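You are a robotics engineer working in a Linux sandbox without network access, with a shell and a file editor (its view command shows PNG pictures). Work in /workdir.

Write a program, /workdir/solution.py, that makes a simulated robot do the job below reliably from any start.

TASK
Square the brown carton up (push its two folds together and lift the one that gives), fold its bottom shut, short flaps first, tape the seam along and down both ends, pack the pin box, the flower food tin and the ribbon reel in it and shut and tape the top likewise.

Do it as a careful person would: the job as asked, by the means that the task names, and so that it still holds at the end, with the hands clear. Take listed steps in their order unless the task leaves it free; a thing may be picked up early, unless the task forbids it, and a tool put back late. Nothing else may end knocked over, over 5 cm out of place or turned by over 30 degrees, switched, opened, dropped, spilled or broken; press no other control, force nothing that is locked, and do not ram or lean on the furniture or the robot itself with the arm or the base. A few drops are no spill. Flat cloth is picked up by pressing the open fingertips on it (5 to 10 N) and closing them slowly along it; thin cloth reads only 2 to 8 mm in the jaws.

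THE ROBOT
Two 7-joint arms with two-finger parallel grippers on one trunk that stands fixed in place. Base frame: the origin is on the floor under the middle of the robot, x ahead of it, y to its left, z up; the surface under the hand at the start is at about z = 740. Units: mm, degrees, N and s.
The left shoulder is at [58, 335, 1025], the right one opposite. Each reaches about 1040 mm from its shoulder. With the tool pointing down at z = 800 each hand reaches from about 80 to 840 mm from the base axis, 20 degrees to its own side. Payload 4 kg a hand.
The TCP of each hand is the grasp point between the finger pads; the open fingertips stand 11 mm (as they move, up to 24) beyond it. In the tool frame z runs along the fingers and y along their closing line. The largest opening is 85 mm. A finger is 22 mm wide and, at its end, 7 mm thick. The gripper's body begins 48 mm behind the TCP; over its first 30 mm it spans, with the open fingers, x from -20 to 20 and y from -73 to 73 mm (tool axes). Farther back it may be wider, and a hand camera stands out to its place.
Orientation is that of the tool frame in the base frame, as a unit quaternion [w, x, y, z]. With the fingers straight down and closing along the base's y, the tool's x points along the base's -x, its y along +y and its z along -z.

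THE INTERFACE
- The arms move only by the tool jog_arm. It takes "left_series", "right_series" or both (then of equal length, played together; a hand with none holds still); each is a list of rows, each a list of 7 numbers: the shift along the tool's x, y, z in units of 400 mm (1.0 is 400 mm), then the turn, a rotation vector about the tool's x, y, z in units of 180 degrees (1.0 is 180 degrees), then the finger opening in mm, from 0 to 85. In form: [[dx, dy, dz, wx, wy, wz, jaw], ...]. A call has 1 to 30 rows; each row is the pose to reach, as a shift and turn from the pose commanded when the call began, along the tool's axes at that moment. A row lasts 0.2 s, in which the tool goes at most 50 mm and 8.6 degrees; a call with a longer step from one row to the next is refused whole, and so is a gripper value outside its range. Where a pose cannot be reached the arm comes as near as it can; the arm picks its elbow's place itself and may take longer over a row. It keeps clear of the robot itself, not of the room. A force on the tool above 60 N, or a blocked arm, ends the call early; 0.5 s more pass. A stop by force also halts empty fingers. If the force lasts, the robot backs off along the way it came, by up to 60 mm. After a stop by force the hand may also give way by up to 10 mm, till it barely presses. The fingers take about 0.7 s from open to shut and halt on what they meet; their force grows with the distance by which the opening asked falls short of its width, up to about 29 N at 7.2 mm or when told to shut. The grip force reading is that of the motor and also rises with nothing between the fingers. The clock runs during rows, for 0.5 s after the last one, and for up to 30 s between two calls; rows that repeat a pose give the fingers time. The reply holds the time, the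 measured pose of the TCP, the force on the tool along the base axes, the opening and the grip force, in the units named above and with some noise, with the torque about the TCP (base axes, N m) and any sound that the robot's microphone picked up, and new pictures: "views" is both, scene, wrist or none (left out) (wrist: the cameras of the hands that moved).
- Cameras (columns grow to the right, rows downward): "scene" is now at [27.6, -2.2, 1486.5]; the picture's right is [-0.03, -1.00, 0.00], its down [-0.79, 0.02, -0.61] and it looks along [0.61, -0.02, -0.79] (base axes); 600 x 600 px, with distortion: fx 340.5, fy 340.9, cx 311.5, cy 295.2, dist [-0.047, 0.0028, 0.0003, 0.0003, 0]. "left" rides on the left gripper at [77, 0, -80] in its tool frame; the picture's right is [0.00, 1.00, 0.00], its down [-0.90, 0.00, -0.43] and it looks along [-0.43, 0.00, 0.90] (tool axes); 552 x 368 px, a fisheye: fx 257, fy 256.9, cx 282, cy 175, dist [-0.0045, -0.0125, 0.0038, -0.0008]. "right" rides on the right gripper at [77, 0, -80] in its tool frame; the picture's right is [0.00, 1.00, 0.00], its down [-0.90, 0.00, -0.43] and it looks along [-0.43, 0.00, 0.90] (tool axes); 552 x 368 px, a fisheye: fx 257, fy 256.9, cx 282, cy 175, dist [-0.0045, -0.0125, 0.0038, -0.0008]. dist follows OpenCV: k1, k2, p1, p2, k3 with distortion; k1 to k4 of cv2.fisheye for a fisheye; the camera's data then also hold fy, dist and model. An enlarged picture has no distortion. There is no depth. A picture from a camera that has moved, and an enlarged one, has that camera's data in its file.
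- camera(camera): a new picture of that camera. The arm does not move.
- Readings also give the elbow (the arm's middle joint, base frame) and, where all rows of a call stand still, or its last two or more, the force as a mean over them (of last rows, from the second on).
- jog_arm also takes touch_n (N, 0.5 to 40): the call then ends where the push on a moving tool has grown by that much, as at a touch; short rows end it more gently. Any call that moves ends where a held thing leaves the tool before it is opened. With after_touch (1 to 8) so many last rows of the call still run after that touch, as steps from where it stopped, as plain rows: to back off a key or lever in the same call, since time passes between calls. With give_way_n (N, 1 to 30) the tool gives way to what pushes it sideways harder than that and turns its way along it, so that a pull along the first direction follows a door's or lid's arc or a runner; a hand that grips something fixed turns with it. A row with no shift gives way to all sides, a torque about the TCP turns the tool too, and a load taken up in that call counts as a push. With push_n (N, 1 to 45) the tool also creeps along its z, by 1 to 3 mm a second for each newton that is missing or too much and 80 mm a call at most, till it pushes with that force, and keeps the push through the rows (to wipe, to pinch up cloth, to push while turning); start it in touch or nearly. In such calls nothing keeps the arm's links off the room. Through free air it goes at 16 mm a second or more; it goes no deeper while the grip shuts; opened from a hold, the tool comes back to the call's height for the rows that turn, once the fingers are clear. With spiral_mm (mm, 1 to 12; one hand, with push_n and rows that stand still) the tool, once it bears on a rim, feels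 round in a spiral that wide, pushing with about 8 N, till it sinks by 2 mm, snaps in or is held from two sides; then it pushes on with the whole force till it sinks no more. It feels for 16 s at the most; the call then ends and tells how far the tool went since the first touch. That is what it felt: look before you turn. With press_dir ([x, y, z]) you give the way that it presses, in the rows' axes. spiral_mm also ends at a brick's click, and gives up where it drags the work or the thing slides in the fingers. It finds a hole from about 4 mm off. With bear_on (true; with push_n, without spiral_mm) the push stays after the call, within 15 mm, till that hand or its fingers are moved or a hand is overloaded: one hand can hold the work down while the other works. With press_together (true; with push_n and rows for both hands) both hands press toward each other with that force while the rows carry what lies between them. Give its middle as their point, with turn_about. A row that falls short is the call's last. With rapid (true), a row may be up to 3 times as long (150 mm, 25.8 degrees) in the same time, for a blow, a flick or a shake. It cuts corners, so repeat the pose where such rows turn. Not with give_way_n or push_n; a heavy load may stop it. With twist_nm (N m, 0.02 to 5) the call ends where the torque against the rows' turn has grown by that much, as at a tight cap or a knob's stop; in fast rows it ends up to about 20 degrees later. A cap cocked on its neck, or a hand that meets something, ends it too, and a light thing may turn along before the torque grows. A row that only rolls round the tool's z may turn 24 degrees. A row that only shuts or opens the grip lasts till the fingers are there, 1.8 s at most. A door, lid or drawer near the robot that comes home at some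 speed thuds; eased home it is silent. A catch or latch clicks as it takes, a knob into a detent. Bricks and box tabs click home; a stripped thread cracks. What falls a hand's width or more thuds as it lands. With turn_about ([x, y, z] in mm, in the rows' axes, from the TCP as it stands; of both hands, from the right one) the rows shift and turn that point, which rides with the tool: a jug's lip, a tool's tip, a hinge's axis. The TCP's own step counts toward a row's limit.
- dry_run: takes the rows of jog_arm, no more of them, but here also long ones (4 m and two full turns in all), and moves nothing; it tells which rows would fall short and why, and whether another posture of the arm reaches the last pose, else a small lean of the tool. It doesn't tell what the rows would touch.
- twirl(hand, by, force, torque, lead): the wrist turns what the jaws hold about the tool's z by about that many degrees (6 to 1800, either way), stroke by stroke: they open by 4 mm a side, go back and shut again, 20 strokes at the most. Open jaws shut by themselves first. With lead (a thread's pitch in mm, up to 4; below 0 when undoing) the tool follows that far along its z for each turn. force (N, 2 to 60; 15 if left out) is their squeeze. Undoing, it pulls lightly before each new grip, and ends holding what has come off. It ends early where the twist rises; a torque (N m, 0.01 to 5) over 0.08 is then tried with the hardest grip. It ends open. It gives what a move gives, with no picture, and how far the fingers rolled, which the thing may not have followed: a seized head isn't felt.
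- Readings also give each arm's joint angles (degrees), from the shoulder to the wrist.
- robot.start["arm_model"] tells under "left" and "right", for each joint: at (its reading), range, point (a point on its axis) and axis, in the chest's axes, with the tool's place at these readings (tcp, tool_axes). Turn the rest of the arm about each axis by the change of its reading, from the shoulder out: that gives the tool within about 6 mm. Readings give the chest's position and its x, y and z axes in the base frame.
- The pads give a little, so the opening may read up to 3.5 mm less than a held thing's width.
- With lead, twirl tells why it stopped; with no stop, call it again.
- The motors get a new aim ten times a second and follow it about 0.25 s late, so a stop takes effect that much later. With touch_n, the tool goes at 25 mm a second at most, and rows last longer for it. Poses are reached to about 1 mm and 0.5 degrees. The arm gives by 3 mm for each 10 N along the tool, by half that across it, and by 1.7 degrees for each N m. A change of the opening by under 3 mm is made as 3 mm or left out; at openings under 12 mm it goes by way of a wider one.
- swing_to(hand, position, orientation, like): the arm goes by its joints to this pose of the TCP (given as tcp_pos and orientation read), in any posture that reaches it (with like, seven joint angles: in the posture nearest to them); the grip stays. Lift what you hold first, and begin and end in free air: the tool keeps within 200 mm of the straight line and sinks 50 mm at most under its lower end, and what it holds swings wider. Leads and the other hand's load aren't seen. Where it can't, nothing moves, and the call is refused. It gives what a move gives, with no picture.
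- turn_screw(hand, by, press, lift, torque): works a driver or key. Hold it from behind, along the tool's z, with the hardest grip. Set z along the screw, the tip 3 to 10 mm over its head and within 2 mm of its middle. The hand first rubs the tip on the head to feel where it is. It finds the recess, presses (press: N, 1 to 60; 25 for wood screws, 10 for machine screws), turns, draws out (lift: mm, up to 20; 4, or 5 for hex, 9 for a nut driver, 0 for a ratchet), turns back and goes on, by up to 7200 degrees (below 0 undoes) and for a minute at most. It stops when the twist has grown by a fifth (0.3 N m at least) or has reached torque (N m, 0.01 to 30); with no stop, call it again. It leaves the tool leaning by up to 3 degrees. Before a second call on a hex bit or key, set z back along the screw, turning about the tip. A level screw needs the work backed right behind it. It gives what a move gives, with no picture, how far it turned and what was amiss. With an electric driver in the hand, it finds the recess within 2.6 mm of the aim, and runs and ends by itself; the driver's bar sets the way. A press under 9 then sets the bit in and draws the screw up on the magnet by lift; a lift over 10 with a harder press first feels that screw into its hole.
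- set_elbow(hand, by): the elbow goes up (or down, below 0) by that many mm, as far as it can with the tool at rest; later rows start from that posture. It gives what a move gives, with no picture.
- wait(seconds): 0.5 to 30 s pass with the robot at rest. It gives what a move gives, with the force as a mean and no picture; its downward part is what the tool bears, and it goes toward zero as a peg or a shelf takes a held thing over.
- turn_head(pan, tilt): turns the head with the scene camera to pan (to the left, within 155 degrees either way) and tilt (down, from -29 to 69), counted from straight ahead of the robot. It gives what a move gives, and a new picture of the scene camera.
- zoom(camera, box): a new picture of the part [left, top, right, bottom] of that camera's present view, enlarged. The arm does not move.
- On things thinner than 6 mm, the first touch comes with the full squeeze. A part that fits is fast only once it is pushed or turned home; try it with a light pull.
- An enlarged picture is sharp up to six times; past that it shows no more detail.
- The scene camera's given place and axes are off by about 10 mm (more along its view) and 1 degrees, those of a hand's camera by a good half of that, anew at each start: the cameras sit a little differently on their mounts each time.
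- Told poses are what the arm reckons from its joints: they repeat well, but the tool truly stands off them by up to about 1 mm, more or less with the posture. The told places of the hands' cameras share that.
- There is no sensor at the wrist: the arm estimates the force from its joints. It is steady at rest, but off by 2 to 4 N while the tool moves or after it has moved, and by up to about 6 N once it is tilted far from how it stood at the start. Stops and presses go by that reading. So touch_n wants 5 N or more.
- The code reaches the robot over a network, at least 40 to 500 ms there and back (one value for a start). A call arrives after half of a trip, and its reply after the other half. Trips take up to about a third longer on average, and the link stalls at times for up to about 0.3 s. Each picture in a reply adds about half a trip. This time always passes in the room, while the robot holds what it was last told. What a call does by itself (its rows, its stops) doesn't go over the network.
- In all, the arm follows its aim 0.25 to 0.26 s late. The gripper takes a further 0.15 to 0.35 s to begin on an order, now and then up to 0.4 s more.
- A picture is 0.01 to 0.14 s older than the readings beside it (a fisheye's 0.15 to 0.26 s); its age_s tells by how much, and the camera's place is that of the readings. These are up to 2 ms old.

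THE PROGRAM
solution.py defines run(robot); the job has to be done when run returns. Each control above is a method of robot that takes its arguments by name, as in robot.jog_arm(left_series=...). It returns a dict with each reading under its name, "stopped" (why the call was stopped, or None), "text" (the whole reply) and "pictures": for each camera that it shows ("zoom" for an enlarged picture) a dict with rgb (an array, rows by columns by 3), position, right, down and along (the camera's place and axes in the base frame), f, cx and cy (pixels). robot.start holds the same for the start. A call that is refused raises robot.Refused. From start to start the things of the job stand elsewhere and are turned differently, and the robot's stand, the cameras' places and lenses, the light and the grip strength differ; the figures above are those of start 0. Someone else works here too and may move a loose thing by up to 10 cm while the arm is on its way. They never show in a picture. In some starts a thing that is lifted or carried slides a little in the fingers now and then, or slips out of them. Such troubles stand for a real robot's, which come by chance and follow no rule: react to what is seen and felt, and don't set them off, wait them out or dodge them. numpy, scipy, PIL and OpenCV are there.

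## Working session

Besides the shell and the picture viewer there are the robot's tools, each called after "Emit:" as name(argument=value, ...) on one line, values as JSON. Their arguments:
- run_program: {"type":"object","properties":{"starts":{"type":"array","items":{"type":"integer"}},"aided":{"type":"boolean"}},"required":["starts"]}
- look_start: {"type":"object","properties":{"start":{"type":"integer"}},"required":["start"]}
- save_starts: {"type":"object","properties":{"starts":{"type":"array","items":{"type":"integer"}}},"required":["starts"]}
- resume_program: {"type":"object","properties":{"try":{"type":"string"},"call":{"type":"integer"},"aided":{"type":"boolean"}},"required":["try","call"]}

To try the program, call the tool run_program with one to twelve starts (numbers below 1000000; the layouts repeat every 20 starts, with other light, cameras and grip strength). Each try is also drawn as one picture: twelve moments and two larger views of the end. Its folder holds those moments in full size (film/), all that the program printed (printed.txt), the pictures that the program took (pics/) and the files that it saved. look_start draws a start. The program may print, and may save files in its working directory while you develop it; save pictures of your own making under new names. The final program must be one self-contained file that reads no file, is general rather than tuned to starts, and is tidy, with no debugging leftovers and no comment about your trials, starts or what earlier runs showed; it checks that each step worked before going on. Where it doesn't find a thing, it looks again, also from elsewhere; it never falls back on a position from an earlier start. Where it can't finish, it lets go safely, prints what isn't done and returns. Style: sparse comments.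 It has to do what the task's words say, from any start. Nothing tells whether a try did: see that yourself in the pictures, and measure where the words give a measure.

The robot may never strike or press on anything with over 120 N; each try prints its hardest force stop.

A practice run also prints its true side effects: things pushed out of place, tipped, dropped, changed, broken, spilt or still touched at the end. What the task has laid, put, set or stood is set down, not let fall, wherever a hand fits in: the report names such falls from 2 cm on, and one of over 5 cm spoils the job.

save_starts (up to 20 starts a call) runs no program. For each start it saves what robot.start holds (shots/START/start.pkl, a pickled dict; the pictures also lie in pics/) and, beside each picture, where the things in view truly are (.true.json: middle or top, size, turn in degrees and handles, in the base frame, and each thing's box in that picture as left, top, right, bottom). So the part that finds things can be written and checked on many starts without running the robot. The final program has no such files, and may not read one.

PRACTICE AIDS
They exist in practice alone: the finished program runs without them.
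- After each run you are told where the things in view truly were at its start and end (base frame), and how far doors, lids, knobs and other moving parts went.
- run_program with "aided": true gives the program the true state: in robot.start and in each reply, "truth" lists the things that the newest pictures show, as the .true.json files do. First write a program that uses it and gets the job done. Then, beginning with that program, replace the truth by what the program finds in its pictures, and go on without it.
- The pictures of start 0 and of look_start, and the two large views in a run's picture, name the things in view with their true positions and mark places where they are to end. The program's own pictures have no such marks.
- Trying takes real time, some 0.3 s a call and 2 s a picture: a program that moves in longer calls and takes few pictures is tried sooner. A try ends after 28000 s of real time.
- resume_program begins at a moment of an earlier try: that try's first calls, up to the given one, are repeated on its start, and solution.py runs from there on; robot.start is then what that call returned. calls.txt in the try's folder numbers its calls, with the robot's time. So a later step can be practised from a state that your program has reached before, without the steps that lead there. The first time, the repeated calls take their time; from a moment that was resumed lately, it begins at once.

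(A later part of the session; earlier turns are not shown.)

```bash
cd /workdir; sed -n 1,420p dev/parts/f_job.py
```

```text
# ---------------------------------------------------------------- the job

SEAM_YAW = -170
TAIL = 49
TRIES = 4


class Job:
    def __init__(self, robot):
        self.arms, self.eyes = Arms(robot), Eyes(robot)
        self.carton, self.gun, self.leaflet, self.goods = Carton(), tape_gun(), leaflet(), goods()
        self.troubles = Failed, robot.Refused
        self.edge = self.spot = None
        self.put_back = {}
        self.gun_in_hand = None

    # ---- looking

    def loose(self):
        return [self.gun] + [thing for thing in self.goods if not thing.packed]

    def around(self, thing):
        return np.vstack([other.posts() for other in (self.carton, self.leaflet, *self.loose()) if other is not thing])

    def park(self):
        self.arms.fly({hand: Pose(vec(430, -60 + side * 400, 1060), down(side * 180), self.arms.aim[hand].jaw)
                       for hand, side in SIDE.items()})

    def calibrate(self):
        eye, views = np.array(self.eyes.scene['position']), []
        for x, z in ((440, 1100), (580, 880), (400, 880)):
            goals = {}
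            for hand, side in SIDE.items():
                p = vec(x, -110 + side * 150, z)
                back = unit(eye - p)
                goals[hand] = Pose(p, frame(np.cross(back, np.cross(-side * Y, back)), back), CALIBRATION_JAW)
            self.arms.fly(goals, hold=2)
            views.append((self.eyes.shot(vec(x, -110, z), 270), [self.arms.pose(hand) for hand in SIDE]))
        if self.eyes.calibrate(views) > 2.5:
            raise Failed('the camera does not agree with the hands')

    def survey(self):
        self.park()
        picture = self.eyes.overview()
        line = picture.fit(TABLE_EDGE, Place(vec(370, -130, TABLE), np.eye(3)), 130, 8)
        self.edge = line.p[0] - (line.p[1] + 130) * line.R[0, 1] / line.R[1, 1]
        starts = [Place(vec(x, y, self.leaflet.place.p[2]), np.eye(3)) for x in (700, 830) for y in (-250, -50)]
        self.leaflet.place = picture.best(self.leaflet.model, [
            picture.fit(self.leaflet.model, start, 110, 20, finest=1) for start in starts])
        for thing in [self.carton] + self.loose():
            self.find(thing, picture)

    def find(self, thing, picture):
        """Search the overview for a thing and, failing that, the hands' views of the table."""
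        for hand, y in ((None, 0), ('left', 120), ('right', -130), ('right', -420)):
            if hand:
                self.arms.fly({hand: holding(vec(620, y, 1050), X, -20, 0, 85)})
                picture = self.eyes.look_from(hand)
                self.park()
            place = picture.best(thing.model, [picture.search(thing, rest) for rest in thing.rests()])
            if picture.score(thing.model, place) > thing.least_score - 0.1:
                thing.place = place
                with suppress(Failed):
                    return self.locate(thing)
                if hand and picture.score(thing.model, place) > thing.least_score:
                    return picture
        raise Failed(f'the {thing.name} is not to be seen')

    def locate(self, thing, hand=None):
        """Measure a thing's place anew; it may have been moved. hand helps out if it is hidden. Returns the picture."""
        for camera in [None] * 3 + [hand]:
            before = thing.middle()
            picture = self.eyes.look_from(camera) if camera else self.eyes.look(before, thing.radius() + 50)
            place = picture.best(thing.model, [picture.fit(thing.model, thing.place, reach, min(turn, thing.symmetry))
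                                               for reach, turn in ((14, 5), (110, 35))])
            if picture.score(thing.model, place) < thing.least_score:
                continue
            thing.place = place
            if camera or norm(thing.middle() - before) < 45:
                if thing is self.carton and thing.skew < 10:
                    self.tell_ends(picture)
                if thing is self.carton and thing.squared:
                    self.fit_skew(picture, np.clip(thing.skew + np.array((-2, 0, 2)), 82, 96), 8, 2)
                return picture
        raise Failed(f'the {thing.name} is not where it was')

    def tell_ends(self, picture):
        """The slots between the upper flaps of the flat carton lie off its middle, toward the short wall."""
        carton = self.carton
        slots = np.array([(HALF_D - HALF_U, end * h, 4) for end in (BOTTOM, TOP) for h in range(60, 115, 5)])
        shade = picture.rgb.sum(2)
        lines = [np.array([carton.middle() + (slots + X * k) @ (R @ carton.place.R).T for k in range(-5, 6)])
                 for R in (np.eye(3), rot(Z, 180))]
        this_way, other_way = (np.ptp(np.log(picture.sample(shade, line) + 0.01).mean(1)) for line in lines)
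        if other_way > this_way:
            turned_round = Place(carton.place.p + carton.place.R[:, 0] * 2 * HALF_D, rot(Z, 180) @ carton.place.R)
            carton.place = picture.fit(carton.model, turned_round, 14, 5)

    def fit_skew(self, picture, angles, reach, turn):
        """Keep the angle of opening at which the carton fits the picture best. Returns that fit's score."""
        carton = self.carton
        fits = {}
        for skew in angles:
            model = carton_model(skew, carton.folds)
            place = picture.fit(model, carton.place, reach, turn, finest=0.5)
            fits[skew] = picture.score(model, place), place
        carton.skew = max(fits, key=lambda skew: fits[skew][0])
        score, carton.place = fits[carton.skew]
        carton.reshape()
        return score

    def measure_skew(self):
        """Measure how far the lying carton stands open."""
        picture = self.eyes.look(at_height(self.carton.place.p, TABLE + HALF_D), 270)
        if self.fit_skew(picture, range(2, 100, 3), 14, 4) < Carton.least_score + 0.2:
            self.fit_skew(picture, range(2, 100, 5), 110, 25)
            if self.fit_skew(picture, range(2, 100, 3), 14, 4) < Carton.least_score:
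                raise Failed('the carton is not where it was')

    def measure_folds(self, picture, end, flaps, angles=range(0, 100, 3)):
        carton = self.carton
        for i in flaps:
            scores = {}
            for carton.folds[end][i] in angles:
                scores[carton.folds[end][i]] = picture.score(carton_model(carton.skew, carton.folds), carton.place)
            carton.folds[end][i] = max(scores, key=scores.get)
        carton.reshape()
        carton.place = picture.fit(carton.model, carton.place, 5, 2)
        return [carton.folds[end][i] for i in flaps]

    def approach(self, thing, hover):
        """Bring the hands over a thing and look again from there."""
        for _ in range(3):
            before = thing.place
            self.arms.fly(hover())
            self.locate(thing, 'left' if thing in self.goods else None)
            if norm(thing.place.p - before.p) + 100 * norm(rotvec(before.R.T @ thing.place.R)) < 15:
                return
            self.arms.shift({hand: Z * 60 for hand in hover()})
        raise Failed(f'the {thing.name} does not stay in place')

    def stand_by(self, **yaws):
        """Both hands beside and above the carton, pointing down, at these yaws or as they are."""
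        middle = at_height(self.carton.middle(), max(self.carton.place.p[2] + 150, 960))
        self.arms.fly({hand: Pose(middle + Y * side * 270,
                                  down(yaws.get(hand, tilt_and_yaw(hand, self.arms.aim[hand].R)[1])),
                                  self.arms.aim[hand].jaw) for hand, side in SIDE.items()})

    # ---- squaring up

    def arrange(self):
        """Drag the flat carton under two fingertips till its folds face the hands, with room for them."""
        for _ in range(9):
            start = vec(*self.carton.middle()[:2], heading(self.carton.place.R[:, 0]))
            fixed = np.vstack([self.leaflet.posts()[:21], self.gun.posts()])
            route = drag_route(start, fixed, [thing.posts() for thing in self.goods], self.edge)
            thing = max(self.goods, key=lambda thing: hindrance(route, thing.posts()))
            if hindrance(route, thing.posts()) > 0:
                self.set_aside(thing, route)
            elif len(route) > 1:
                self.drag(route[np.maximum.accumulate(abs(route[:, 2] - start[2])) <= 60])
            else:
                return
            self.park()
            picture = self.eyes.overview()
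            self.locate(self.carton)
            for thing in self.loose():
                thing.place = picture.fit(thing.model, thing.place, 70, min(thing.symmetry, 25))
        raise Failed('there is no room at the folds')

    def set_aside(self, thing, route=None):
        self.pick(thing)
        shift = free_spot(thing, route, self.around(thing), self.edge)
        self.put_back['left'] = shifted(self.put_back['left'], shift)
        self.set_down('left', 60)
        thing.place = Place(thing.place.p + shift, thing.place.R)

    def drag(self, route):
        def spots(stage, bearing):
            u, h = 135 * cos(bearing), 92 * sin(bearing)
            return {hand: vec(*stage[:2], TABLE + np.interp(side * u, (-HALF_U - HALF_D, -30), (7, 12)))
                    + rot(Z, stage[2]) @ vec(u, h, 0) * side for hand, side in SIDE.items()}

        def merit(bearing):
            pairs = np.array([list(spots(stage, bearing).values()) for stage in route])
            return (pairs[:, 0, 1] - pairs[:, 1, 1]).min() - 4 * excess(pairs[..., 0], self.edge + 30, 680).max()

        def hands(stage, lift):
            return {hand: touching(leaning(-Y * SIDE[hand], 12, Y * SIDE[hand]), 0, spot + Z * lift, Z)
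                    for hand, spot in spots(stage, bearing).items()}

        bearing = max(range(0, 360, 10), key=merit)
        before = self.carton.middle()
        self.stand_by(left=270, right=-270)
        self.arms.fly(hands(route[0], 70))
        self.locate(self.carton)
        if norm(self.carton.middle() - before) > 20:
            return
        self.arms.together([hands(route[0], 6)])
        self.arms.together([hands(route[0], -4)], step=4, hold=1)
        route[1:-1] = (route[:-2] + route[1:-1] + route[2:]) / 3
        lag = route[-1] - route[-2]
        beyond = route[-1] + 6 * lag / norm(lag * (1, 1, 2))
        self.arms.together([hands(stage, -4) for stage in (*route[1:], beyond)], step=14, hold=1)
        self.arms.together([hands(route[-1], 10), hands(route[-1], 120)])
        R = rot(Z, route[-1][2])
        self.carton.place = Place(vec(*route[-1][:2], self.carton.place.p[2]) - R[:, 0] * HALF_D, R)

    def at_fold(self, side, along, height, lean):
        """A hand with the inner edges of its fingertips at a line across the lying carton."""
        p, R = self.carton.place
        outward = -side * R[:, 0]
        hand = leaning(-outward, lean, outward)
        return Pose(at_height(p, TABLE + height) + R[:, 0] * along - hand @ vec(-11, 0, tip_length(70)), hand, 70)

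    def opening(self, skew):
        """The hands at the folds as the carton opens, pressing less the further it is open."""
        press = np.interp(skew, (10, 20, 30, 45, 90), (18, 13, 9, 6, 4))
        lean = np.interp(skew, (25, 75), (8, 27))
        behind = HALF_U + np.interp(skew, (10, 60, 90), (0, 2, 4))
        height = BOARD + 2 * HALF_D * sin(skew) - np.interp(skew, (30, 75), (0, 7))
        return {'left': self.at_fold(1, press - behind, 22 * sin(lean) + 0.7, lean),
                'right': self.at_fold(-1, HALF_U + 2 * HALF_D * cos(skew) + 4 * sin(skew) - press, height, 15)}

    def push_folds(self, rise):
        """Push the folds together and lift the right one. Returns whether it gave."""
        arms, carton = self.arms, self.carton

        def hands(press, lift):
            return {'left': self.at_fold(1, press - HALF_U, 3.3 + lift, 8),
                    'right': self.at_fold(-1, HALF_U + 2 * HALF_D * cos(carton.skew) - press,
                                          2 * HALF_D * sin(carton.skew) + rise + lift, 15)}

        def span():
            left, right = (arms.pose(hand).p + arms.pose(hand).R @ vec(-11, 0, tip_length(70)) for hand in SIDE)
            return norm(left - right)

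        def squeeze():
            return (arms.force('left') - arms.force('right')) @ Y

        self.approach(carton, lambda: hands(-9, 75))
        arms.together([hands(-9, 55)])
        if arms.together([hands(-8, 10)], step=5, touch_n=10):
            raise Failed('something is in the way of the fingers')
        arms.together([hands(-8, 0)], step=5)
        arms.together([hands(18, 0)], step=5, hold=2)
        if squeeze() < 20:
            raise Failed('the folds are not between the hands')
        flat = span()
        lifted = [self.opening(carton.skew + k) for k in (6, 10, 15)]
        arms.together(lifted, step=3, hold=2)
        if 300 < span() < flat - 2 and squeeze() > 12:
            return True
        arms.together(lifted[::-1] + [hands(4, 0), hands(-9, 0), hands(-9, 75)], step=8)
        return False

    def open_up(self):
        arms, carton = self.arms, self.carton
        self.stand_by(left=270, right=-270)
        if not any(self.push_folds(rise) for rise in (4.6, 6.1, 3.1)):
            raise Failed('the folds do not give')
        arms.together([self.opening(skew) for skew in range(carton.skew + 20, 90, 5)], step=8, turn=3, hold=1)
        u = carton.place.R[:, 0]
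        arms.move({'right': [shifted(self.opening(skew)['right'], u * 12) for skew in range(80, 29, -10)]}, step=15)
        arms.shift({'right': u * 50 + Z * 130})
        self.measure_skew()
        if carton.skew < 25:
            raise Failed('the carton fell flat again')

    def on_corner(self, skew, sink, lean, jaw, back=0):
        """The right hand astride the upper right corner, with one fingertip on the upper wall."""
        p, R = self.carton.place
        u = R[:, 0]
        spot = at_height(p, TABLE + 7.7 - sink) + u * (HALF_U - 35) + 2 * HALF_D * (u * cos(skew) + Z * sin(skew))
        hand = leaning(-u, lean, R[:, 1])
        return Pose(spot + (u * cos(lean) - Z * sin(lean)) * jaw / 2 - hand[:, 2] * (tip_length(jaw) + back), hand, jaw)

    def bend_over(self):
        """The folds spring back, so they are bent well past square and brought back."""
        arms, carton = self.arms, self.carton
        u = carton.place.R[:, 0]

        def pushing(skew, back=0):
            half = min(skew, 90) / 2
            jaw = 2 * (35 * sin(half) + 3.9 * cos(half))
            return self.on_corner(skew, np.interp(skew, (70, 95), (0, 9)), 90 - half, jaw, back)

        def drawing(skew, sink):
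            # Nearer upright the fingertip would fold under.
            return self.on_corner(skew, sink, np.interp(skew, (105, 130), (33, 22)), 80)

        backstop = self.opening(90)['left']
        if norm(arms.aim['left'].p - backstop.p) > 15:
            self.stand_by(left=270, right=-180)
            arms.fly({'left': shifted(backstop, Z * 90 - u * 15)})
            arms.move({'left': [shifted(backstop, -u * 12), shifted(backstop, -u * 4)]}, step=12)
        arms.fly({'right': shifted(pushing(carton.skew, 55), Z * 70)})
        arms.move({'right': [pushing(carton.skew, 45)]})
        arms.move({'right': [pushing(skew) for skew in np.linspace(carton.skew, 95, 19)]}, step=8)
        arms.move({'right': [between(pushing(95), drawing(95, 10), k) for k in np.linspace(0.1, 1, 10)]}, hold=2)
        arms.move({'left': [shifted(arms.aim['left'], Z * 10 - u * 15), shifted(arms.aim['left'], Z * 190 - u * 110)]})
        arms.move({'right': [drawing(skew, np.interp(skew, (105, 130), (10, 6))) for skew in range(98, 138, 3)]},
                  hold=16)
        arms.move({'right': [drawing(skew, 4) for skew in range(135, 89, -5)]}, hold=1)
        arms.move({'right': [drawing(90, -10), drawing(90, -90)]}, step=20)
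        self.stand_by(left=90, right=-90)
        self.measure_skew()

    def square(self):
        carton = self.carton
        if carton.skew < 10:
            self.arrange()
        if carton.skew < 25:
            self.open_up()
        for slack in (5, 5, 9):
            self.bend_over()
            carton.squared = abs(carton.skew - 90) < slack
            if carton.squared:
                return
        raise Failed('the carton does not stay square')

    # ---- turning the carton

    def roll(self):
        """Tip the carton a quarter turn away from the robot between both hands, and set it on the work spot."""
        arms, carton = self.arms, self.carton
        axis = np.argmax(abs(carton.place.R[1]))
        if axis == 1:
            raise Failed('the carton lies with its ends toward the hands')
        off_middle = 25 if abs(carton.place.R[2, 2]) > 0.9 else 0
        half = (HALF_U if axis == 0 else HALF_D) + BOARD + 0.2

        def hands(middle, across, degrees, gap):
            up = rot(across, degrees - 45) @ Z
            grip = middle + rot(across, degrees) @ Z * off_middle
            poses = {}
            for hand, side in SIDE.items():
                R = frame(-side * across * cos(40) - up * sin(40), up)
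                poses[hand] = Pose(grip + side * across * (half + gap) - R @ vec(11, 0, tip_length(60)), R, 60)
            return poses

        def across():
            return toward(carton.place.R[:, axis], Y)

        self.spot = work_spot(np.vstack([thing.posts() for thing in self.loose()]), self.edge,
                              self.leaflet.posts()[:, 0].min() - 10)
        self.stand_by(left=90, right=-90)
        self.approach(carton, lambda: hands(carton.middle() + Z * 60, across(), 0, 70))
        start, first = carton.middle(), across()
        depths = [carton.extent(rot(first, -degrees) @ -Z) for degrees in range(0, 91, 10)]
        carry, goal = TABLE + max(depths) + 11, at_height(self.spot, TABLE + depths[-1])
        arms.together([hands(start, first, 0, 25)])
        free = arms.force('left') - arms.force('right')
        arms.together([hands(start, first, 0, -4.5)], step=6, hold=2)
        if (arms.force('left') - arms.force('right') - free) @ first < 5:
            arms.together([hands(start, first, 0, -7)], step=6, hold=2)
            half -= 2.5
        arms.together([hands(at_height(start, carry), first, 0, -4.5)], step=15)
        arms.together([hands(at_height(start + (goal - start) * k, carry), unit(first + (Y - first) * k), 90 * k, -4.5)
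                       for k in (1 / 3, 2 / 3, 1)], step=20, turn=6)
        arms.together([hands(goal + Z * 10, Y, 90, -4.5)], step=15)
        arms.together([hands(goal, Y, 90, -4.5)], step=4, hold=1)
        arms.together([hands(goal, Y, 90, 10)], step=4)
        arms.together([hands(goal, Y, 90, 30), hands(goal + Z * 60, Y, 90, 70)])
        carton.place = Place(goal, rot(Y, 90) @ rot(Z, 90 - heading(first)) @ carton.place.R)
        self.stand_by(left=90, right=-90)
        self.locate(carton)

    def turn_up(self, end):
        for _ in range(3):
            if self.carton.place.R[2, 1] * end < 0.9:
                self.roll()

    def swivel(self, by):
        """Turn the standing carton on the table by a pinch on a long flap."""
        arms, carton = self.arms, self.carton
        flap = toward(carton.place.R[:, 2], rot(Z, -by / 2) @ vec(-1, -1, 0))
        yaw = min((wrap(heading(flap) + k, -180) for k in (90, -90)), key=lambda yaw: abs(yaw + by / 2 + 200))

        def pinch(share, lift=0, jaw=0):
            p, R = carton.middle(), carton.place.R
            out = rot(Z, by * share) @ toward(R[:, 2], flap)
            point = p + (at_height(self.spot, p[2]) - p) * share + out * (HALF_D + BOARD / 2)
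            along = toward(np.cross(Z, out), direction(yaw + by * share))
            return Pose(point + Z * (HINGE['long'] + FLAP - 8 + lift), frame(-Z, -along), jaw)

        self.stand_by(right=yaw)
        arms.move({'right': [shifted(arms.aim['right'], Z * max(0, pinch(0, 70).p[2] - arms.aim['right'].p[2]))]})
        self.approach(carton, lambda: {'right': pinch(0, 70, 40)})
        if arms.move({'right': [pinch(0, 40, 40), pinch(0, 0, 40)]}, step=10, touch_n=10):
            raise Failed('the fingers met the flap')
        if not 1.5 < arms.grip('right', 0) < 9:
            raise Failed('the flap is not between the fingers')
        arms.move({'right': [pinch(share) for share in np.linspace(0, 1, 15)[1:]]}, step=20)
        arms.grip('right', 40)
        arms.move({'right': [pinch(1, 70, 40)]})
        arms.shift({'right': -Y * 150})
        carton.place = Place(at_height(self.spot, carton.place.p[2]), rot(Z, by) @ carton.place.R)

    def face(self, yaw):
        """Turn the carton till its seam runs at this yaw."""
        for _ in range(3):
            by = (yaw - heading(self.carton.place.R[:, 0]) + 90) % 180 - 90
            if abs(by) < 9 and norm((self.carton.middle() - self.spot)[:2]) < 25:
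                return
            if abs(by) > 60 and (by > 0) != (abs(cos(yaw)) > 0.7):
                by -= 180 * np.sign(by)
            self.swivel(by)
            self.stand_by()
            self.locate(self.carton)
        raise Failed('the carton does not turn')

    # ---- flaps

    def on_flap(self, kind, outward, fold, off, radius, R):
        """Shut fingertips on the outside of a flap of the upper end."""
        hinge = self.carton.middle() + Z * HINGE[kind] + outward * (HALF_U if kind == 'short' else HALF_D)
        normal = outward * cos(fold) + Z * sin(fold)
        return touching(R, 0, hinge + (Z * cos(fold) - outward * sin(fold)) * radius + normal * (BOARD + off), normal)
```

```bash
cd /workdir; sed -n 421,830p dev/parts/f_job.py; cat dev/harness.py
```

```text
    def fold_short(self, end):
        """The short flaps spring back too, so they are pushed deep into the carton and held there."""
        arms, carton = self.arms, self.carton

        def hands(fold, off=0, lift=0):
            poses = {}
            for hand, side in SIDE.items():
                outward = toward(carton.place.R[:, 0], Y * side)
                R = leaning(-outward, np.interp(fold, (100, 150), (15, 10)), outward)
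                poses[hand] = shifted(self.on_flap('short', outward, fold, off, 48, R), Z * lift)
            return poses

        self.turn_up(end)
        self.face(-90)
        for deepest in (156, 166):
            self.stand_by(left=270, right=-270)
            self.approach(carton, lambda: hands(0, 45, 50))
            arms.together([hands(0, 20)])
            arms.together([hands(fold) for fold in np.linspace(0, deepest, 21)], step=10, hold=40)
            arms.together([hands(fold) for fold in range(deepest - 10, 60, -10)], step=12)
            arms.together([hands(60, 0, 90)])
            self.stand_by()
            carton.folds[end][1::2] = 85, 85
            carton.reshape()
            if min(self.measure_folds(self.locate(carton), end, (1, 3))) >= 84:
                return
        raise Failed('the short flaps do not stay down')

    def fold_long(self, end):
        arms, carton = self.arms, self.carton

        def hands(fold, off=0, lift=0):
            poses = {}
            for hand, side in SIDE.items():
                outward = toward(carton.place.R[:, 2], Y * side)
                pose = self.on_flap('long', outward, fold, off, np.interp(fold, (0, 90), (56, 46)),
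                                    leaning(-outward, 42, Z))
                poses[hand] = shifted(pose, Z * lift)
            return poses

        if min(carton.folds[end][1::2]) < 84:
            self.fold_short(end)
        self.face(SEAM_YAW)
        self.stand_by(left=100, right=-80)
        self.approach(carton, lambda: hands(0, 70, 30))
        arms.together([hands(0, 15)])
        if arms.together([hands(fold) for fold in range(0, 51, 5)], step=6, touch_n=20):
            arms.together([hands(10, 10), hands(10, 50, 20)], step=10)
            carton.folds[end][1::2] = 78, 78
            raise Failed('the long flaps jam on the short ones')
        arms.together([hands(fold) for fold in range(55, 101, 5)], step=6, hold=2)
        arms.together([hands(fold) for fold in range(90, 30, -10)], step=10)
        arms.together([hands(30, 50, 20)])
        self.stand_by()
        carton.folds[end][::2] = 47, 47
        carton.reshape()
        if min(self.measure_folds(self.locate(carton), end, (0, 2))) < 33:
            raise Failed('the long flaps are not folded')

    # ---- taping

    def take_gun(self):
        arms, gun = self.arms, self.gun

        def grasp(lift):
            return Pose(gun.place.p + gun.place.R @ GUN_GRIP + Z * lift, frame(-Z, gun.place.R[:, 0]), 50)

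        self.stand_by(right=-180)
        self.approach(gun, lambda: {'right': grasp(130)})
        arms.move({'right': [grasp(65)]})
        if arms.move({'right': [grasp(0)]}, step=5, touch_n=10):
            raise Failed('the fingers met the tape gun')
        if not 18 < arms.grip('right', 0) < 27:
            raise Failed('the tape gun is not in the fingers')
        arms.carrying.add('right')
        self.put_back.setdefault('right', grasp(2))
        arms.shift({'right': Z * 175}, step=30)
        low = arms.aim['right']._replace(p=vec(460, self.carton.middle()[1] - 240, arms.aim['right'].p[2]))
        arms.move({'right': [low, shifted(low, Z * 100)]})

    def set_down(self, hand, above=240):
        """Put what the hand took back where it lay."""
        arms, goal = self.arms, self.put_back[hand]
        arms.fly({hand: shifted(goal, Z * above)._replace(jaw=0)})
        arms.move({hand: [shifted(goal, Z * above / 2)._replace(jaw=0)]})
        arms.move({hand: [shifted(goal, Z * 10)._replace(jaw=0)]}, step=12)
        arms.carrying.discard(hand)
        arms.move({hand: [goal._replace(jaw=0)]}, step=5, hold=1)
        arms.grip(hand, goal.jaw)
        del self.put_back[hand]
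        arms.shift({hand: Z * 130})

    @staticmethod
    def gun_attitude(seam, pitch):
        """Hanging nose down in the seam's plane; pitch swings the nose along the seam."""
        return frame(np.cross(Z, seam), seam * sin(pitch) - Z * cos(pitch))

    def right_gun(self):
        """The gun droops in the jaws. Swing it against a left fingertip till it hangs square to the hand."""
        arms = self.arms
        seam, middle = direction(SEAM_YAW), vec(430, -150, 1200)
        right = np.cross(Z, seam)

        def swung(degrees):
            return rot(Y, -degrees) @ np.diag([1., -1, -1])

        def hand(degrees):
            return Pose(middle, self.gun_attitude(seam, 0) @ swung(degrees).T, 0)

        R = leaning(right, 80, Z)
        stop = Pose(middle - Z * 95 - seam * 12 - right * (GUN_HEIGHT + 2) - R[:, 2] * tip_length(0), R, 0)
        arms.fly({'right': Pose(vec(450, -350, 1130), down(heading(right) - 180), 0),
                  'left': shifted(stop, -right * 150)})
        arms.move({'right': [hand(45)], 'left': [shifted(stop, -right * 60)]})
        arms.move({'left': [stop]})
        arms.move({'right': [hand(-17)]}, turn=4, hold=2)
        arms.move({'left': [shifted(stop, -right * 160)]})
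        self.gun_in_hand = Place(-swung(-16) @ GUN_GRIP, swung(-16))

    def measure_gun(self):
        """Measure how the gun sits in the jaws. Returns by how much it is swung, in degrees."""
        tool, held = self.arms.pose('right'), self.gun_in_hand
        guess = Place(tool.p + tool.R @ held.p, tool.R @ held.R)
        picture = self.eyes.look(guess.p, 190)
        place = picture.fit(GUN, guess, 24, 20, tool.R[:, [2, 0, 1]])
        if picture.score(GUN, place) < 0.55:
            raise Failed('the tape gun does not sit in the jaws as it should')
        self.gun_in_hand = Place((place.p - tool.p) @ tool.R, tool.R.T @ place.R)
        return np.degrees(np.arctan2(self.gun_in_hand.R[2, 0], self.gun_in_hand.R[0, 0]))

    def on_lid(self, along, height):
        return self.carton.middle() + self.carton.seam() * along + Z * (HINGE['long'] + BOARD / 2 + height)

    def roller_at(self, along, height, pitch):
        held = self.gun_in_hand
        R = self.gun_attitude(self.carton.seam(), pitch) @ held.R.T
        return Pose(self.on_lid(along, height) - R @ (held.p + held.R @ ROLLER), R, 0)

    def run_roller(self, *stations, step=4):
        self.arms.move({'right': [self.roller_at(*station) for station in stations]}, step=step, turn=3, hold=2)

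    def hold_lid(self, along, R):
        """Press both long flaps down with the left hand, a finger on either side of the seam."""
        def hand(height):
            return touching(R, 56, self.on_lid(along, height), Z)

        self.arms.fly({'left': shifted(hand(90), Y * 150)})
        self.arms.move({'left': [hand(90), hand(55)]})
        self.arms.move({'left': [hand(-10.5)]}, step=6, hold=1)

    def leave_lid(self):
        pose = self.arms.aim['left']
        self.arms.move({'left': [shifted(pose, Z * 45), shifted(pose, Z * 70 + Y * 190)]}, step=25)

    def tape_far_end(self, right):
        """Feel for the far wall by the torque on the hand and roll up it. Returns the roller's station."""
        arms, wall = self.arms, -HALF_U - BOARD - ROLLER_RADIUS
        for torque in (1.1, 1.4):
            self.run_roller((wall - 12, -TAIL, 5), step=10)
            free, along = arms.moment('right') @ right, wall + 5
            for _ in range(5):
                self.run_roller((along, -TAIL, 5))
                missing = torque - (arms.moment('right') @ right - free)
                if missing < 0.1:
                    break
                along += min(4, missing / 0.1)
            arms.heard.clear()
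            self.run_roller((along, -30, 5), (along, -14, 2))
            if 'rip' in arms.heard:
                return along
            self.run_roller((wall - 12, -14, 5))
        raise Failed('the tape does not take on the far end')

    def tape_near_end(self):
        """Swing clear round the edge, which would catch the roller, and roll down the near wall under a steady push."""
        arms, seam, clear = self.arms, self.carton.seam(), HALF_U + BOARD + ROLLER_RADIUS + 9
        self.run_roller((clear - 14, 12, -54), (clear, 0, -66), (clear, -15, -76))
        heights = [-15] * 11 + [*np.linspace(-17, 2 - TAIL, 14)] + [2 - TAIL] * 5
        arms.play({'right': [self.roller_at(clear, height, -76) for height in heights]},
                  push_n=max(1.0, float(6 + arms.force('right') @ seam)),
                  press_dir=(-seam @ arms.aim['right'].R).tolist())
        arms.forget_aims(['right'])

    def lay_tape(self):
        arms, seam = self.arms, self.carton.seam()
        right, end = np.cross(Z, seam), HALF_U + BOARD
        self.run_roller((-end - 35, -TAIL, 5), step=30)
        free = arms.force('right')
        self.hold_lid(25, leaning(-seam, 15, seam))
        along = self.tape_far_end(right)

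        height = ROLLER_RADIUS - 3.5
        self.run_roller((along - 2, -3, -8), (along, 5, -12), (along / 2 - 46, height + 1, -15), step=3)
        for along, pitch in ((-88, -18), (-72, -20), (-52, -20), (-15, -24), (22, -30), (58, -38), (90, -46)):
            self.run_roller((along, height, pitch), step=6)
            height += np.clip(((arms.force('right') - free) @ Z - 8) / 4.5, -2, 4)
            if along == -52:
                self.leave_lid()
        self.hold_lid(-30, leaning(right, 25, -right))

        self.run_roller((end - 3, height, -49))
        self.tape_near_end()

        arms.heard.clear()
        self.run_roller((end + 27, -TAIL, -70), (end + 57, -10, -58), (end + 72, 40, -50), step=9)
        if 'snap' not in arms.heard:
            self.run_roller((end + 80, 120, -45), step=12)
        self.leave_lid()

    def shows_tape(self, picture, stations):
        """Whether the card along this line differs from that on both sides of it as tape does."""
        right = np.cross(Z, self.carton.seam())
        line = np.array([self.on_lid(*station) for station in stations])
        middle, *flanks = (np.log(np.median(picture.sample(picture.rgb, np.array([
            line + right * offset for offset in offsets])), (0, 1)))
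            for offsets in ((-12, -6, 6, 12), (36, 40, 44), (-36, -40, -44)))
        return min(norm(middle - flank) for flank in flanks) > 0.07

    def is_taped(self, end):
        carton = self.carton
        carton.folds[end] = [90] * 4
        carton.reshape()
        picture = self.locate(carton)
        lines = [[(along, 0) for along in range(start, start + 60, 5)] for start in (-95, -30, 35)]
        lines.append([(HALF_U + BOARD, -depth) for depth in range(30, 42, 2)])
        shut = min(self.measure_folds(picture, end, (0, 2), (47, 90))) == 90
        return shut and all(self.shows_tape(picture, line) for line in lines)

    def tape(self, end):
        arms = self.arms
        self.take_gun()
        for _ in range(3):
            self.right_gun()
            self.locate(self.carton)
            arms.fly({'right': self.roller_at(-145, 95, 5)})
            if -26 < self.measure_gun() < -4:
                break
        else:
            raise Failed('the tape gun does not hang straight')
        self.lay_tape()
        arms.shift({'right': Z * 60 - Y * 170})
        self.set_down('right')
        self.stand_by(left=90)
        if not self.is_taped(end):
            raise Failed('the tape does not cover the seam')

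    # ---- packing

    def pick(self, thing):
        """Take a thing with the left hand. Returns the hand's lean."""
        arms, stowing = self.arms, self.goods[thing]

        def grasp():
            return best_grasp(thing, stowing, self.around(thing))

        for other in self.goods:
            if thing.symmetry and not (other.symmetry or other.packed) and clearance(grasp()[0], other.posts()) < -2:
                self.set_aside(other)
        self.approach(thing, lambda: {'left': shifted(grasp()[0], Z * 100)})
        pose, lean = grasp()
        arms.fly({'left': shifted(pose, Z * 55)})
        if arms.move({'left': [pose]}, step=5, touch_n=10):
            raise Failed(f'the fingers met the {thing.name}')
        if abs(arms.grip('left', 0) - stowing.width) > 6:
            raise Failed(f'the {thing.name} is not in the fingers')
        arms.carrying.add('left')
        self.put_back['left'] = shifted(pose, Z)
        arms.shift({'left': Z * 55}, step=12)
        return lean

    def carry(self, thing, goal):
        """Keep a thing low over the table as far as there is room, and only then rise to the goal's height."""
        start, posts = self.arms.aim['left'], self.around(thing)
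        beside = goal._replace(p=at_height(goal.p + Y * 170, start.p[2]))
        way = [swept('left', start, beside, share) for share in np.linspace(0, 1, 31)[1:]]
        if way := list(takewhile(lambda pose: clearance(pose, posts) > 20, way)):
            self.arms.fly({'left': way[-1]})
        low = self.arms.aim['left']
        self.arms.move({'left': [low._replace(p=at_height(low.p + (goal.p - low.p) * 0.1, goal.p[2]))]}, step=30)

    def note_packed(self):
        """Look into the open carton with the left hand's camera."""
        carton, picture = self.carton, self.eyes.look_from('left')
        floor = np.stack(np.meshgrid(np.arange(-92, 93, 3.), np.arange(-62, 63, 3.), 0), -1)[:, :, 0]
        floor = floor @ frame(Z, carton.seam()).T + at_height(carton.middle(), TABLE + 35)
        for thing in self.goods:
            thing.packed |= picture.sample(picture.mask(thing.colour), floor).mean() > 0.025

    def inside(self, stowing, lean, station, lift, jaw=0):
        """The left hand holding a thing so high over the carton's floor."""
        away = -self.carton.seam()
        point = at_height(self.carton.middle(), TABLE + 2 * BOARD + 0.5 + GRASP_HEIGHT + lift) + away * station
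        return holding(point, away * stowing.facing, lean, 0, jaw)

    def pack(self, thing):
        arms, stowing = self.arms, self.goods[thing]
        if thing.packed:
            return
        self.face(180)
        self.park()
        inside = partial(self.inside, stowing, self.pick(thing))

        def lift():
            return arms.pose('left').p[2] - inside(0, 0).p[2]

        def gets_down(station):
            arms.move({'left': [inside(station, min(160, lift() + 8))]}, step=15)
            return not arms.move({'left': [inside(station, 12)]}, step=5, touch_n=12) or lift() < 20

        self.carry(thing, inside(stowing.lower, 195))
        self.locate(self.carton)
        arms.fly({'left': inside(stowing.lower, 195)})
        if any(gets_down(stowing.lower + aside) for aside in (0, -7, 7, 0)):
            arms.move({'left': [inside(stowing.slide, 12)]}, step=3, touch_n=9)
            arms.shift({'left': -Z * (lift() + 1.5)}, step=3, touch_n=7)
        elif lift() > 50:
            arms.move({'left': [inside(stowing.lower, 195)]}, step=15)
            raise Failed(f'the {thing.name} does not go in')
        arms.carrying.discard('left')
        arms.grip('left', stowing.width + 7)
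        arms.shift({'left': Z * 45}, step=8)
        arms.move({'left': [inside(stowing.lower, 200, stowing.width + 7)]}, step=15)
        self.note_packed()
        self.stand_by()
        if not thing.packed:
            raise Failed(f'the {thing.name} is not in the carton')

    # ---- the whole

    def let_go(self):
        """Take the hands away upward and put back whatever they carry."""
        arms = self.arms
        arms.forget_aims()
        for hand in SIDE:
            if hand not in arms.carrying and arms.grip(hand, arms.aim[hand].jaw) > arms.aim[hand].jaw + 1.5:
                arms.grip(hand, min(85, arms.pose(hand).jaw + 12))
        with suppress(OutOfReach):
            arms.move({hand: [shifted(pose, -pose.R[:, 2] * 12), shifted(pose, Z * max(20, 1060 - pose.p[2]))]
                       for hand, pose in arms.aim.items()}, step=20)
        with suppress(OutOfReach):
            arms.shift({hand: Y * side * max(0, 250 - side * (arms.aim[hand].p[1] + 130))
                        for hand, side in SIDE.items()})
        for hand in list(arms.carrying):
            self.set_down(hand)
        self.park()

    def take_stock(self):
        """Find everything anew. A loose thing may be hidden, which only matters once it is wanted."""
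        carton, picture = self.carton, self.eyes.overview()

        def find_again(thing):
            try:
                self.locate(thing)
            except Failed:
                self.find(thing, picture)

        if not carton.squared:
            self.measure_skew()
        find_again(carton)
        if carton.place.R[2, 1] > 0.9 and not any(carton.folds[TOP]):
            self.arms.fly({'left': holding(at_height(carton.middle(), TABLE + 230), X, -12, 0, 85)})
            self.note_packed()
            self.park()
        for thing in self.loose():
            with suppress(Failed):
                find_again(thing)

    def attempt(self, name, step, *arguments):
        for tries in range(TRIES):
            try:
                if tries:
                    self.let_go()
                if tries and self.edge:
                    self.take_stock()
                step(*arguments)
                return True
            except self.troubles as trouble:
                print(f'Trying to {name}: {trouble}')
        return False

    def steps(self):
        def shut(end, name):
            return [(f'fold the short {name} flaps', self.fold_short, end),
                    (f'fold the long {name} flaps', self.fold_long, end), (f'tape the {name}', self.tape, end)]

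        return [('calibrate the camera', self.calibrate), ('find the things', self.survey),
                ('square the carton up', self.square), ('stand it bottom up', self.turn_up, BOTTOM),
                *shut(BOTTOM, 'bottom'), ('turn it over', self.turn_up, TOP),
                *[(f'pack the {thing.name}', self.pack, thing) for thing in self.goods],
                *shut(TOP, 'top'), ('take the hands away', self.park)]


def run(robot):
    job = Job(robot)
    steps = job.steps()
    while steps and job.attempt(*steps[0]):
        steps.pop(0)
    if steps:
        job.attempt('let go', job.let_go)
        print('Not done:', '; '.join(step[0] for step in steps))
    else:
        print('Done: the carton is packed and taped shut.')
import sys,os,glob,pickle,time,traceback,re
sys.path.insert(0,'/workdir/dev')
from vis import *
import prog
class Proxy:
    def __init__(s,robot):
        s._r=robot; s.start=robot.start; s.Refused=robot.Refused; s.t=robot.start['time']; s.truth={}; s.n=0; s.shot=None; s.log=open('moves.txt','w'); s.last=robot.start
    def __getattr__(s,k):
        f=getattr(s._r,k)
        def call(**kw):
            r=f(**kw); s.t=r.get('time',s.t)
            if 'left_tcp_pos' in r: s.last=r
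            if r.get('pictures'):
                t=r.get('truth') or []
                s.truth={o['name'].replace('brown carton ',''):o for o in (t['things'] if isinstance(t,dict) else t)}
            if k=='zoom':
                s.shot=r['pictures']['zoom']; s.n+=1
                d=dict(s.shot); d['rgb']=cv2.imencode('.png',d['rgb'])[1]
                pickle.dump(dict(shot=d,truth=s.truth,t=s.t,r={a:b for a,b in s.last.items() if a.startswith(('left_','right_'))},camera=kw['camera']),open('z%02d.pkl'%s.n,'wb'))
            ex=' // '.join(l for l in r['text'].split('\n') if not l.startswith(('time','left_','right_','chest','head','truth','stops so far')) and 'joints allow a turn' not in l)
            if k=='jog_arm':
                who=[f.name+':%d'%f.lineno for f in traceback.extract_stack() if f.filename.endswith('prog.py') and f.name not in ('play','move','together','shift')][-2:]
                o='[%.1f] %s'%(s.t,'>'.join(who))
                for h in SIDE:
                    if h+'_series' not in kw and norm(np.array(r[h+'_contact_force']))>5: o+=' | (%s F%s)'%(h[0],np.array(r[h+'_contact_force']))
                    if h+'_series' in kw: o+=' | %s%d %s F%s M%s w%.1f q%s'%(h[0],len(kw[h+'_series']),np.round(r[h+'_tcp_pos']).astype(int),np.array(r[h+'_contact_force']),np.round(np.array(r[h+'_moment'])*100).astype(int),r[h+'_gripper_width'],np.round(r[h+'_joint angles']).astype(int))
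                s.log.write(re.sub(r'\s+',' ',o).replace('[ ','[')+(' !! '+ex if ex else '')+'\n'); s.log.flush()
                if 'out of reach' in ex or (r['stopped'] and 'left the tool' not in ex): print('   ![%.0f] %s %s'%(s.t,who[-1],ex[:330]),flush=True)
            return r
        return call
FL={BOTTOM:['front bottom flap','right bottom flap','back bottom flap','left bottom flap'],TOP:['front top flap','right top flap','back top flap','left top flap']}
def true_frame(t):
    h=u=None
    for k in ('right wall','back wall','left wall'):
        if k in t: h=-vec(*t[k]['axis'])
    for k,sg in (('front bottom flap',-1),('front top flap',1),('back bottom flap',1),('back top flap',-1)):
        if k in t: u=sg*vec(*t[k]['axis']); break
    if h is None or u is None or 'brown carton' not in t: return None
    R=frame(np.cross(u,h),u)
    return Place(vec(*t['brown carton']['centre'])+R[:,2]*71.75,R)
def compare(job,thing,t):
    o='%s %s yaw %.1f'%(thing.name,thing.place.p,heading(thing.place.R[:,0] if abs(thing.place.R[2,0])<.7 else thing.place.R[:,2]))
    if thing is job.carton:
        o+=' skew %d'%thing.skew; f=true_frame(t)
        if f and 'left wall' in t: sk=t['left wall']['now']; f=Place(f.p+f.R@vec(cos(sk),0,sin(sk)-1)*70,f.R)
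        if f: o+=' ERR %s %s'%((thing.middle() if 'left wall' in t else thing.place.p)-f.p,np.degrees(rotvec(thing.place.R@f.R.T)))
        if 'left wall' in t: o+=' true skew %d'%t['left wall']['now']
        if t: o+=' folds '+' '.join('/'.join(str(int(t[k]['now'])) if k in t else '?' for k in FL[e]) for e in FL)
    else:
        c=[v for k,v in t.items() if k.endswith(thing.name) and 'centre' in v]
        if c: o+=' ERR %s %.1f'%(thing.place.p-c[0]['centre'],(heading(thing.place.R[:,0])-c[0]['yaw']+90)%180-90 if thing.symmetry else 0)+(' tilt %d'%c[0]['tilt'] if c[0]['tilt']>2 else '')
    return o
def instrument(job,px):
    def save(pic,items,tag): cv2.imwrite('v%02d_%s.jpg'%(px.n,tag.replace(' ','_')),draw(px.shot,pic,items))
    last={}
    look=job.eyes.look
    def look2(*a): last['p']=look(*a); return last['p']
    job.eyes.look=look2
    lf=job.eyes.look_from
    def lf2(*a): last['p']=lf(*a); return last['p']
    job.eyes.look_from=lf2
    fa=job.arms.forget_aims
    def fa2(hands=SIDE):
        if isinstance(hands,list):
            for h in hands: print('   resync',h,job.arms.pose(h).p-job.arms.aim[h].p,job.arms.miss(h),[f.name for f in traceback.extract_stack()][-4:-1])
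        fa(hands)
    job.arms.forget_aims=fa2
    def wrapm(name,after):
        f=getattr(job,name)
        def g(*a):
            try: r=f(*a)
            except Failed:
                after(None,*a); raise
            after(r,*a); return r
        setattr(job,name,g)
    def loc(r,thing,*a):
        p=last['p']; print('  [%.0f] z%02d %.2f %s'%(px.t,px.n,p.score(thing.model,thing.place),compare(job,thing,px.truth)),'' if r else 'FAILED',flush=True); save(p,[(thing.model,thing.place)],thing.name)
    wrapm('locate',loc)
    wrapm('measure_skew',lambda r,*a: loc(1,job.carton))
    wrapm('measure_folds',lambda r,*a: (print('   folds',r),loc(1,job.carton)))
    def gun(r):
        tool=job.arms.pose('right'); h=job.gun_in_hand; pl=Place(tool.p+tool.R@h.p,tool.R@h.R); o=''
        g=px.truth.get('red tape gun')
        if g:
            c=(vec(*g['centre'])-tool.p)@tool.R; v=(vec(*g['centre'])-g['handles'][0])@tool.R; o='true %s tau %.1f'%(c,np.degrees(np.arctan2(v[2],v[0])))
        print('  [%.0f] z%02d %.2f gun in hand'%(px.t,px.n,last['p'].score(GUN,pl)),h.p,r,o,flush=True); save(last['p'],[(GUN,pl)],'held')
    wrapm('measure_gun',gun)
    def tp(r,picture,stations):
        right=np.cross(Z,job.carton.seam()); line=np.array([job.on_lid(*q) for q in stations])
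        m,*fl=(np.log(np.median(picture.sample(picture.rgb,np.array([line+right*o for o in os])),(0,1))) for os in ((-12,-6,6,12),(36,40,44),(-36,-40,-44)))
        print('   tape',stations[0],r,[np.round(100*(m-f)).astype(int).tolist() for f in fl])
    wrapm('shows_tape',tp)
    def held(r,thing,*a):
        t=job.arms.pose('left')
        if 'left' in job.arms.carrying:
            for k,v in px.truth.items():
                if 'centre' in v and norm(v['centre']-t.p)<45: print('   held',k,(v['centre']-t.p)@t.R,'tilt',v['tilt'],'yaw',v['yaw'],'w',t.jaw)
    wrapm('locate',held)
def state(job):
    d={k:v for k,v in job.__dict__.items() if k not in ('arms','eyes','troubles') and not callable(v)}
    for k in ('arms','eyes'): d[k]={a:b for a,b in getattr(job,k).__dict__.items() if a!='robot' and not callable(b)}
    return d
def begin(robot):
    px=Proxy(robot); first=0
    if robot.start['time']>1:
        best=None
        for f in glob.glob('/workdir/runs/*/step_*.pkl'):
            if abs(float(f.split('_')[-1][:-4])-robot.start['time'])<.06:
                d=pickle.load(open(f,'rb'))
                if all(norm(np.subtract(d['arms']['reply'][h+'_tcp_pos'],robot.start[h+'_tcp_pos']))<1 for h in SIDE) and (best is None or f>best[0]): best=f,d
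        print('state',best[0]); first=int(best[0].split('_')[-2]); d=best[1]
        job=Job.__new__(Job); job.arms=Arms.__new__(Arms); job.eyes=Eyes.__new__(Eyes)
        for k in ('arms','eyes'): getattr(job,k).__dict__.update(d.pop(k)); getattr(job,k).robot=px
        job.__dict__.update(d); job.carton.__dict__.setdefault('squared',first>2); job.troubles=Failed,robot.Refused
        fresh=[Carton(),tape_gun(),leaflet(),*goods()]
        for a,b in zip([job.gun,job.leaflet,*job.goods],fresh[1:]): a.model=b.model; a.discs=b.discs
        job.goods=dict(zip(job.goods,goods().values()))
    else: job=Job(px)
    instrument(job,px)
    return job,px,first
def far_view(job,px):
    R=frame(vec(.1,-.7,-.7),Z); a=job.arms
    job.stand_by(left=90,right=-90); a.fly({'left':Pose(job.on_lid(-145,40)+Y*120,R,85)},hold=1); job.eyes.look_from('left'); print('  far view z%02d'%px.n); job.stand_by(left=90,right=-90)
def go(robot,last=99,retry=True):
    import builtins
    log=open('log.txt','w'); out=builtins.print
    def pr(*a,**k):
        k.pop('flush',None); out(*a,**k,file=log,flush=True); t=' '.join(map(str,a))
        if t.startswith(('Trying','FAILED','== end','Not')): out(t[:200],flush=True)
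    builtins.print=pr
    job,px,first=begin(robot); t0=time.time()
    init=Failed.__init__
    def note(self,*a):
        init(self,*a); print('   !! [%.1f] %s @ %s'%(px.t,a,' > '.join('%s:%d'%(f.name,f.lineno) for f in traceback.extract_stack() if f.filename.endswith('prog.py'))))
    Failed.__init__=note
    for i,(name,f,*a) in list(enumerate(job.steps()))[first:last+1]:
        pickle.dump(state(job),open('step_%02d_%.1f.pkl'%(i,px.t),'wb'))
        print('== %d %s  t=%.1f real=%d'%(i,name,px.t,time.time()-t0),flush=True)
        try:
            if retry:
                if not job.attempt(name,f,*a): print('Not done: step',i,name); job.attempt('let go',job.let_go); return job,px
            else: f(*a)
        except Failed as e:
            print('FAILED',e); print(' > '.join('%s:%d'%(f.name,f.lineno) for f in traceback.extract_tb(e.__traceback__) if f.filename.endswith('prog.py'))); px.camera(camera='scene'); return job,px
        if i==13 and job.leaflet.posts()[:,0].min()>740: far_view(job,px)
        if i==0: print('  mount',job.eyes.mount)
        if i==1: print('  edge %.0f leaflet %s white %s'%(job.edge,job.leaflet.place.p,job.eyes.white))
    pickle.dump(state(job),open('step_%02d_%.1f.pkl'%(i+1,px.t),'wb'))
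    print('== end t=%.1f real=%d'%(px.t,time.time()-t0))
    return job,px
def mid(robot,run,step):
    """A job in the middle of a step: the state of that step's beginning, the arms as they are."""
    px=Proxy(robot); d=pickle.load(open(glob.glob('/workdir/runs/%s/step_%02d_*.pkl'%(run,step))[0],'rb'))
    job=Job.__new__(Job); job.eyes=Eyes.__new__(Eyes); job.eyes.__dict__.update(d.pop('eyes')); job.eyes.robot=px
    d.pop('arms'); job.__dict__.update(d); job.arms=Arms(px); job.arms.aim={h:job.arms.pose(h) for h in SIDE}
    instrument(job,px); return job,px
def tape_state(job,px,free,tag=''):
    a=job.arms; s=job.carton.seam(); w=np.cross(Z,s); t=a.pose('right'); h=job.gun_in_hand; R=t.R@h.R; r=t.p+t.R@(h.p+h.R@ROLLER)-job.on_lid(0,0); F=a.force('right')-free
    print('%s roller s%.1f w%.1f z%.1f pitch %.1f | F s%.1f w%.1f z%.1f M%s L%s %s'%(tag,r@s,r@w,r[2],np.degrees(np.arctan2(R[:,0]@s,-R[2,0])),F@s,F@w,F[2],a.moment('right')*100,a.force('left'),a.heard),flush=True); a.heard.clear()
def true_gun(job,px):
    t=job.arms.pose('right'); job.eyes.look(job.on_lid(130,0),170); g=px.truth.get('red tape gun')
    if g:
        c=(vec(*g['centre'])-t.p)@t.R; v=(vec(*g['centre'])-g['handles'][0])@t.R; print('   z%02d true gun %s tau %.1f'%(px.n,c,np.degrees(np.arctan2(v[2],v[0]))),'carton',true_frame(px.truth) and true_frame(px.truth).p)
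```

```bash
cd /workdir/runs; ls 051_start24 051_start24/film; cat 051_start24/printed.txt; wc -l 051_start24/calls.txt; head -5 051_start24/calls.txt; cat 051_start38/printed.txt; ls 051_start24/pics | wc -l
```

```text
051_start24:
calls.txt
film
film.png
pics
printed.txt
solution.py

051_start24/film:
00_0s.png
01_27s.png
02_52s.png
03_92s.png
04_122s.png
05_158s.png
06_202s.png
07_254s.png
08_315s.png
09_439s.png
10_546s.png
11_661s.png
Trying to tape the bottom: a pose is out of reach
Trying to tape the bottom: a pose is out of reach
Trying to tape the bottom: a pose is out of reach
Trying to tape the bottom: a pose is out of reach
Not done: tape the bottom; turn it over; pack the pin box; pack the ribbon reel; pack the flower food tin; fold the short top flaps; fold the long top flaps; tape the top; take the hands away
305 051_start24/calls.txt
1 1.3 s turn_head
2 5.0 s jog_arm
3 5.1 s zoom
4 7.4 s jog_arm
5 7.5 s zoom
Trying to tape the bottom: it slipped out of the fingers
Trying to tape the bottom: the tape gun is not where it was
Trying to tape the bottom: the tape gun is not where it was
Trying to tape the bottom: the tape gun is not where it was
Not done: tape the bottom; turn it over; pack the pin box; pack the ribbon reel; pack the flower food tin; fold the short top flaps; fold the long top flaps; tape the top; take the hands away
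114
```

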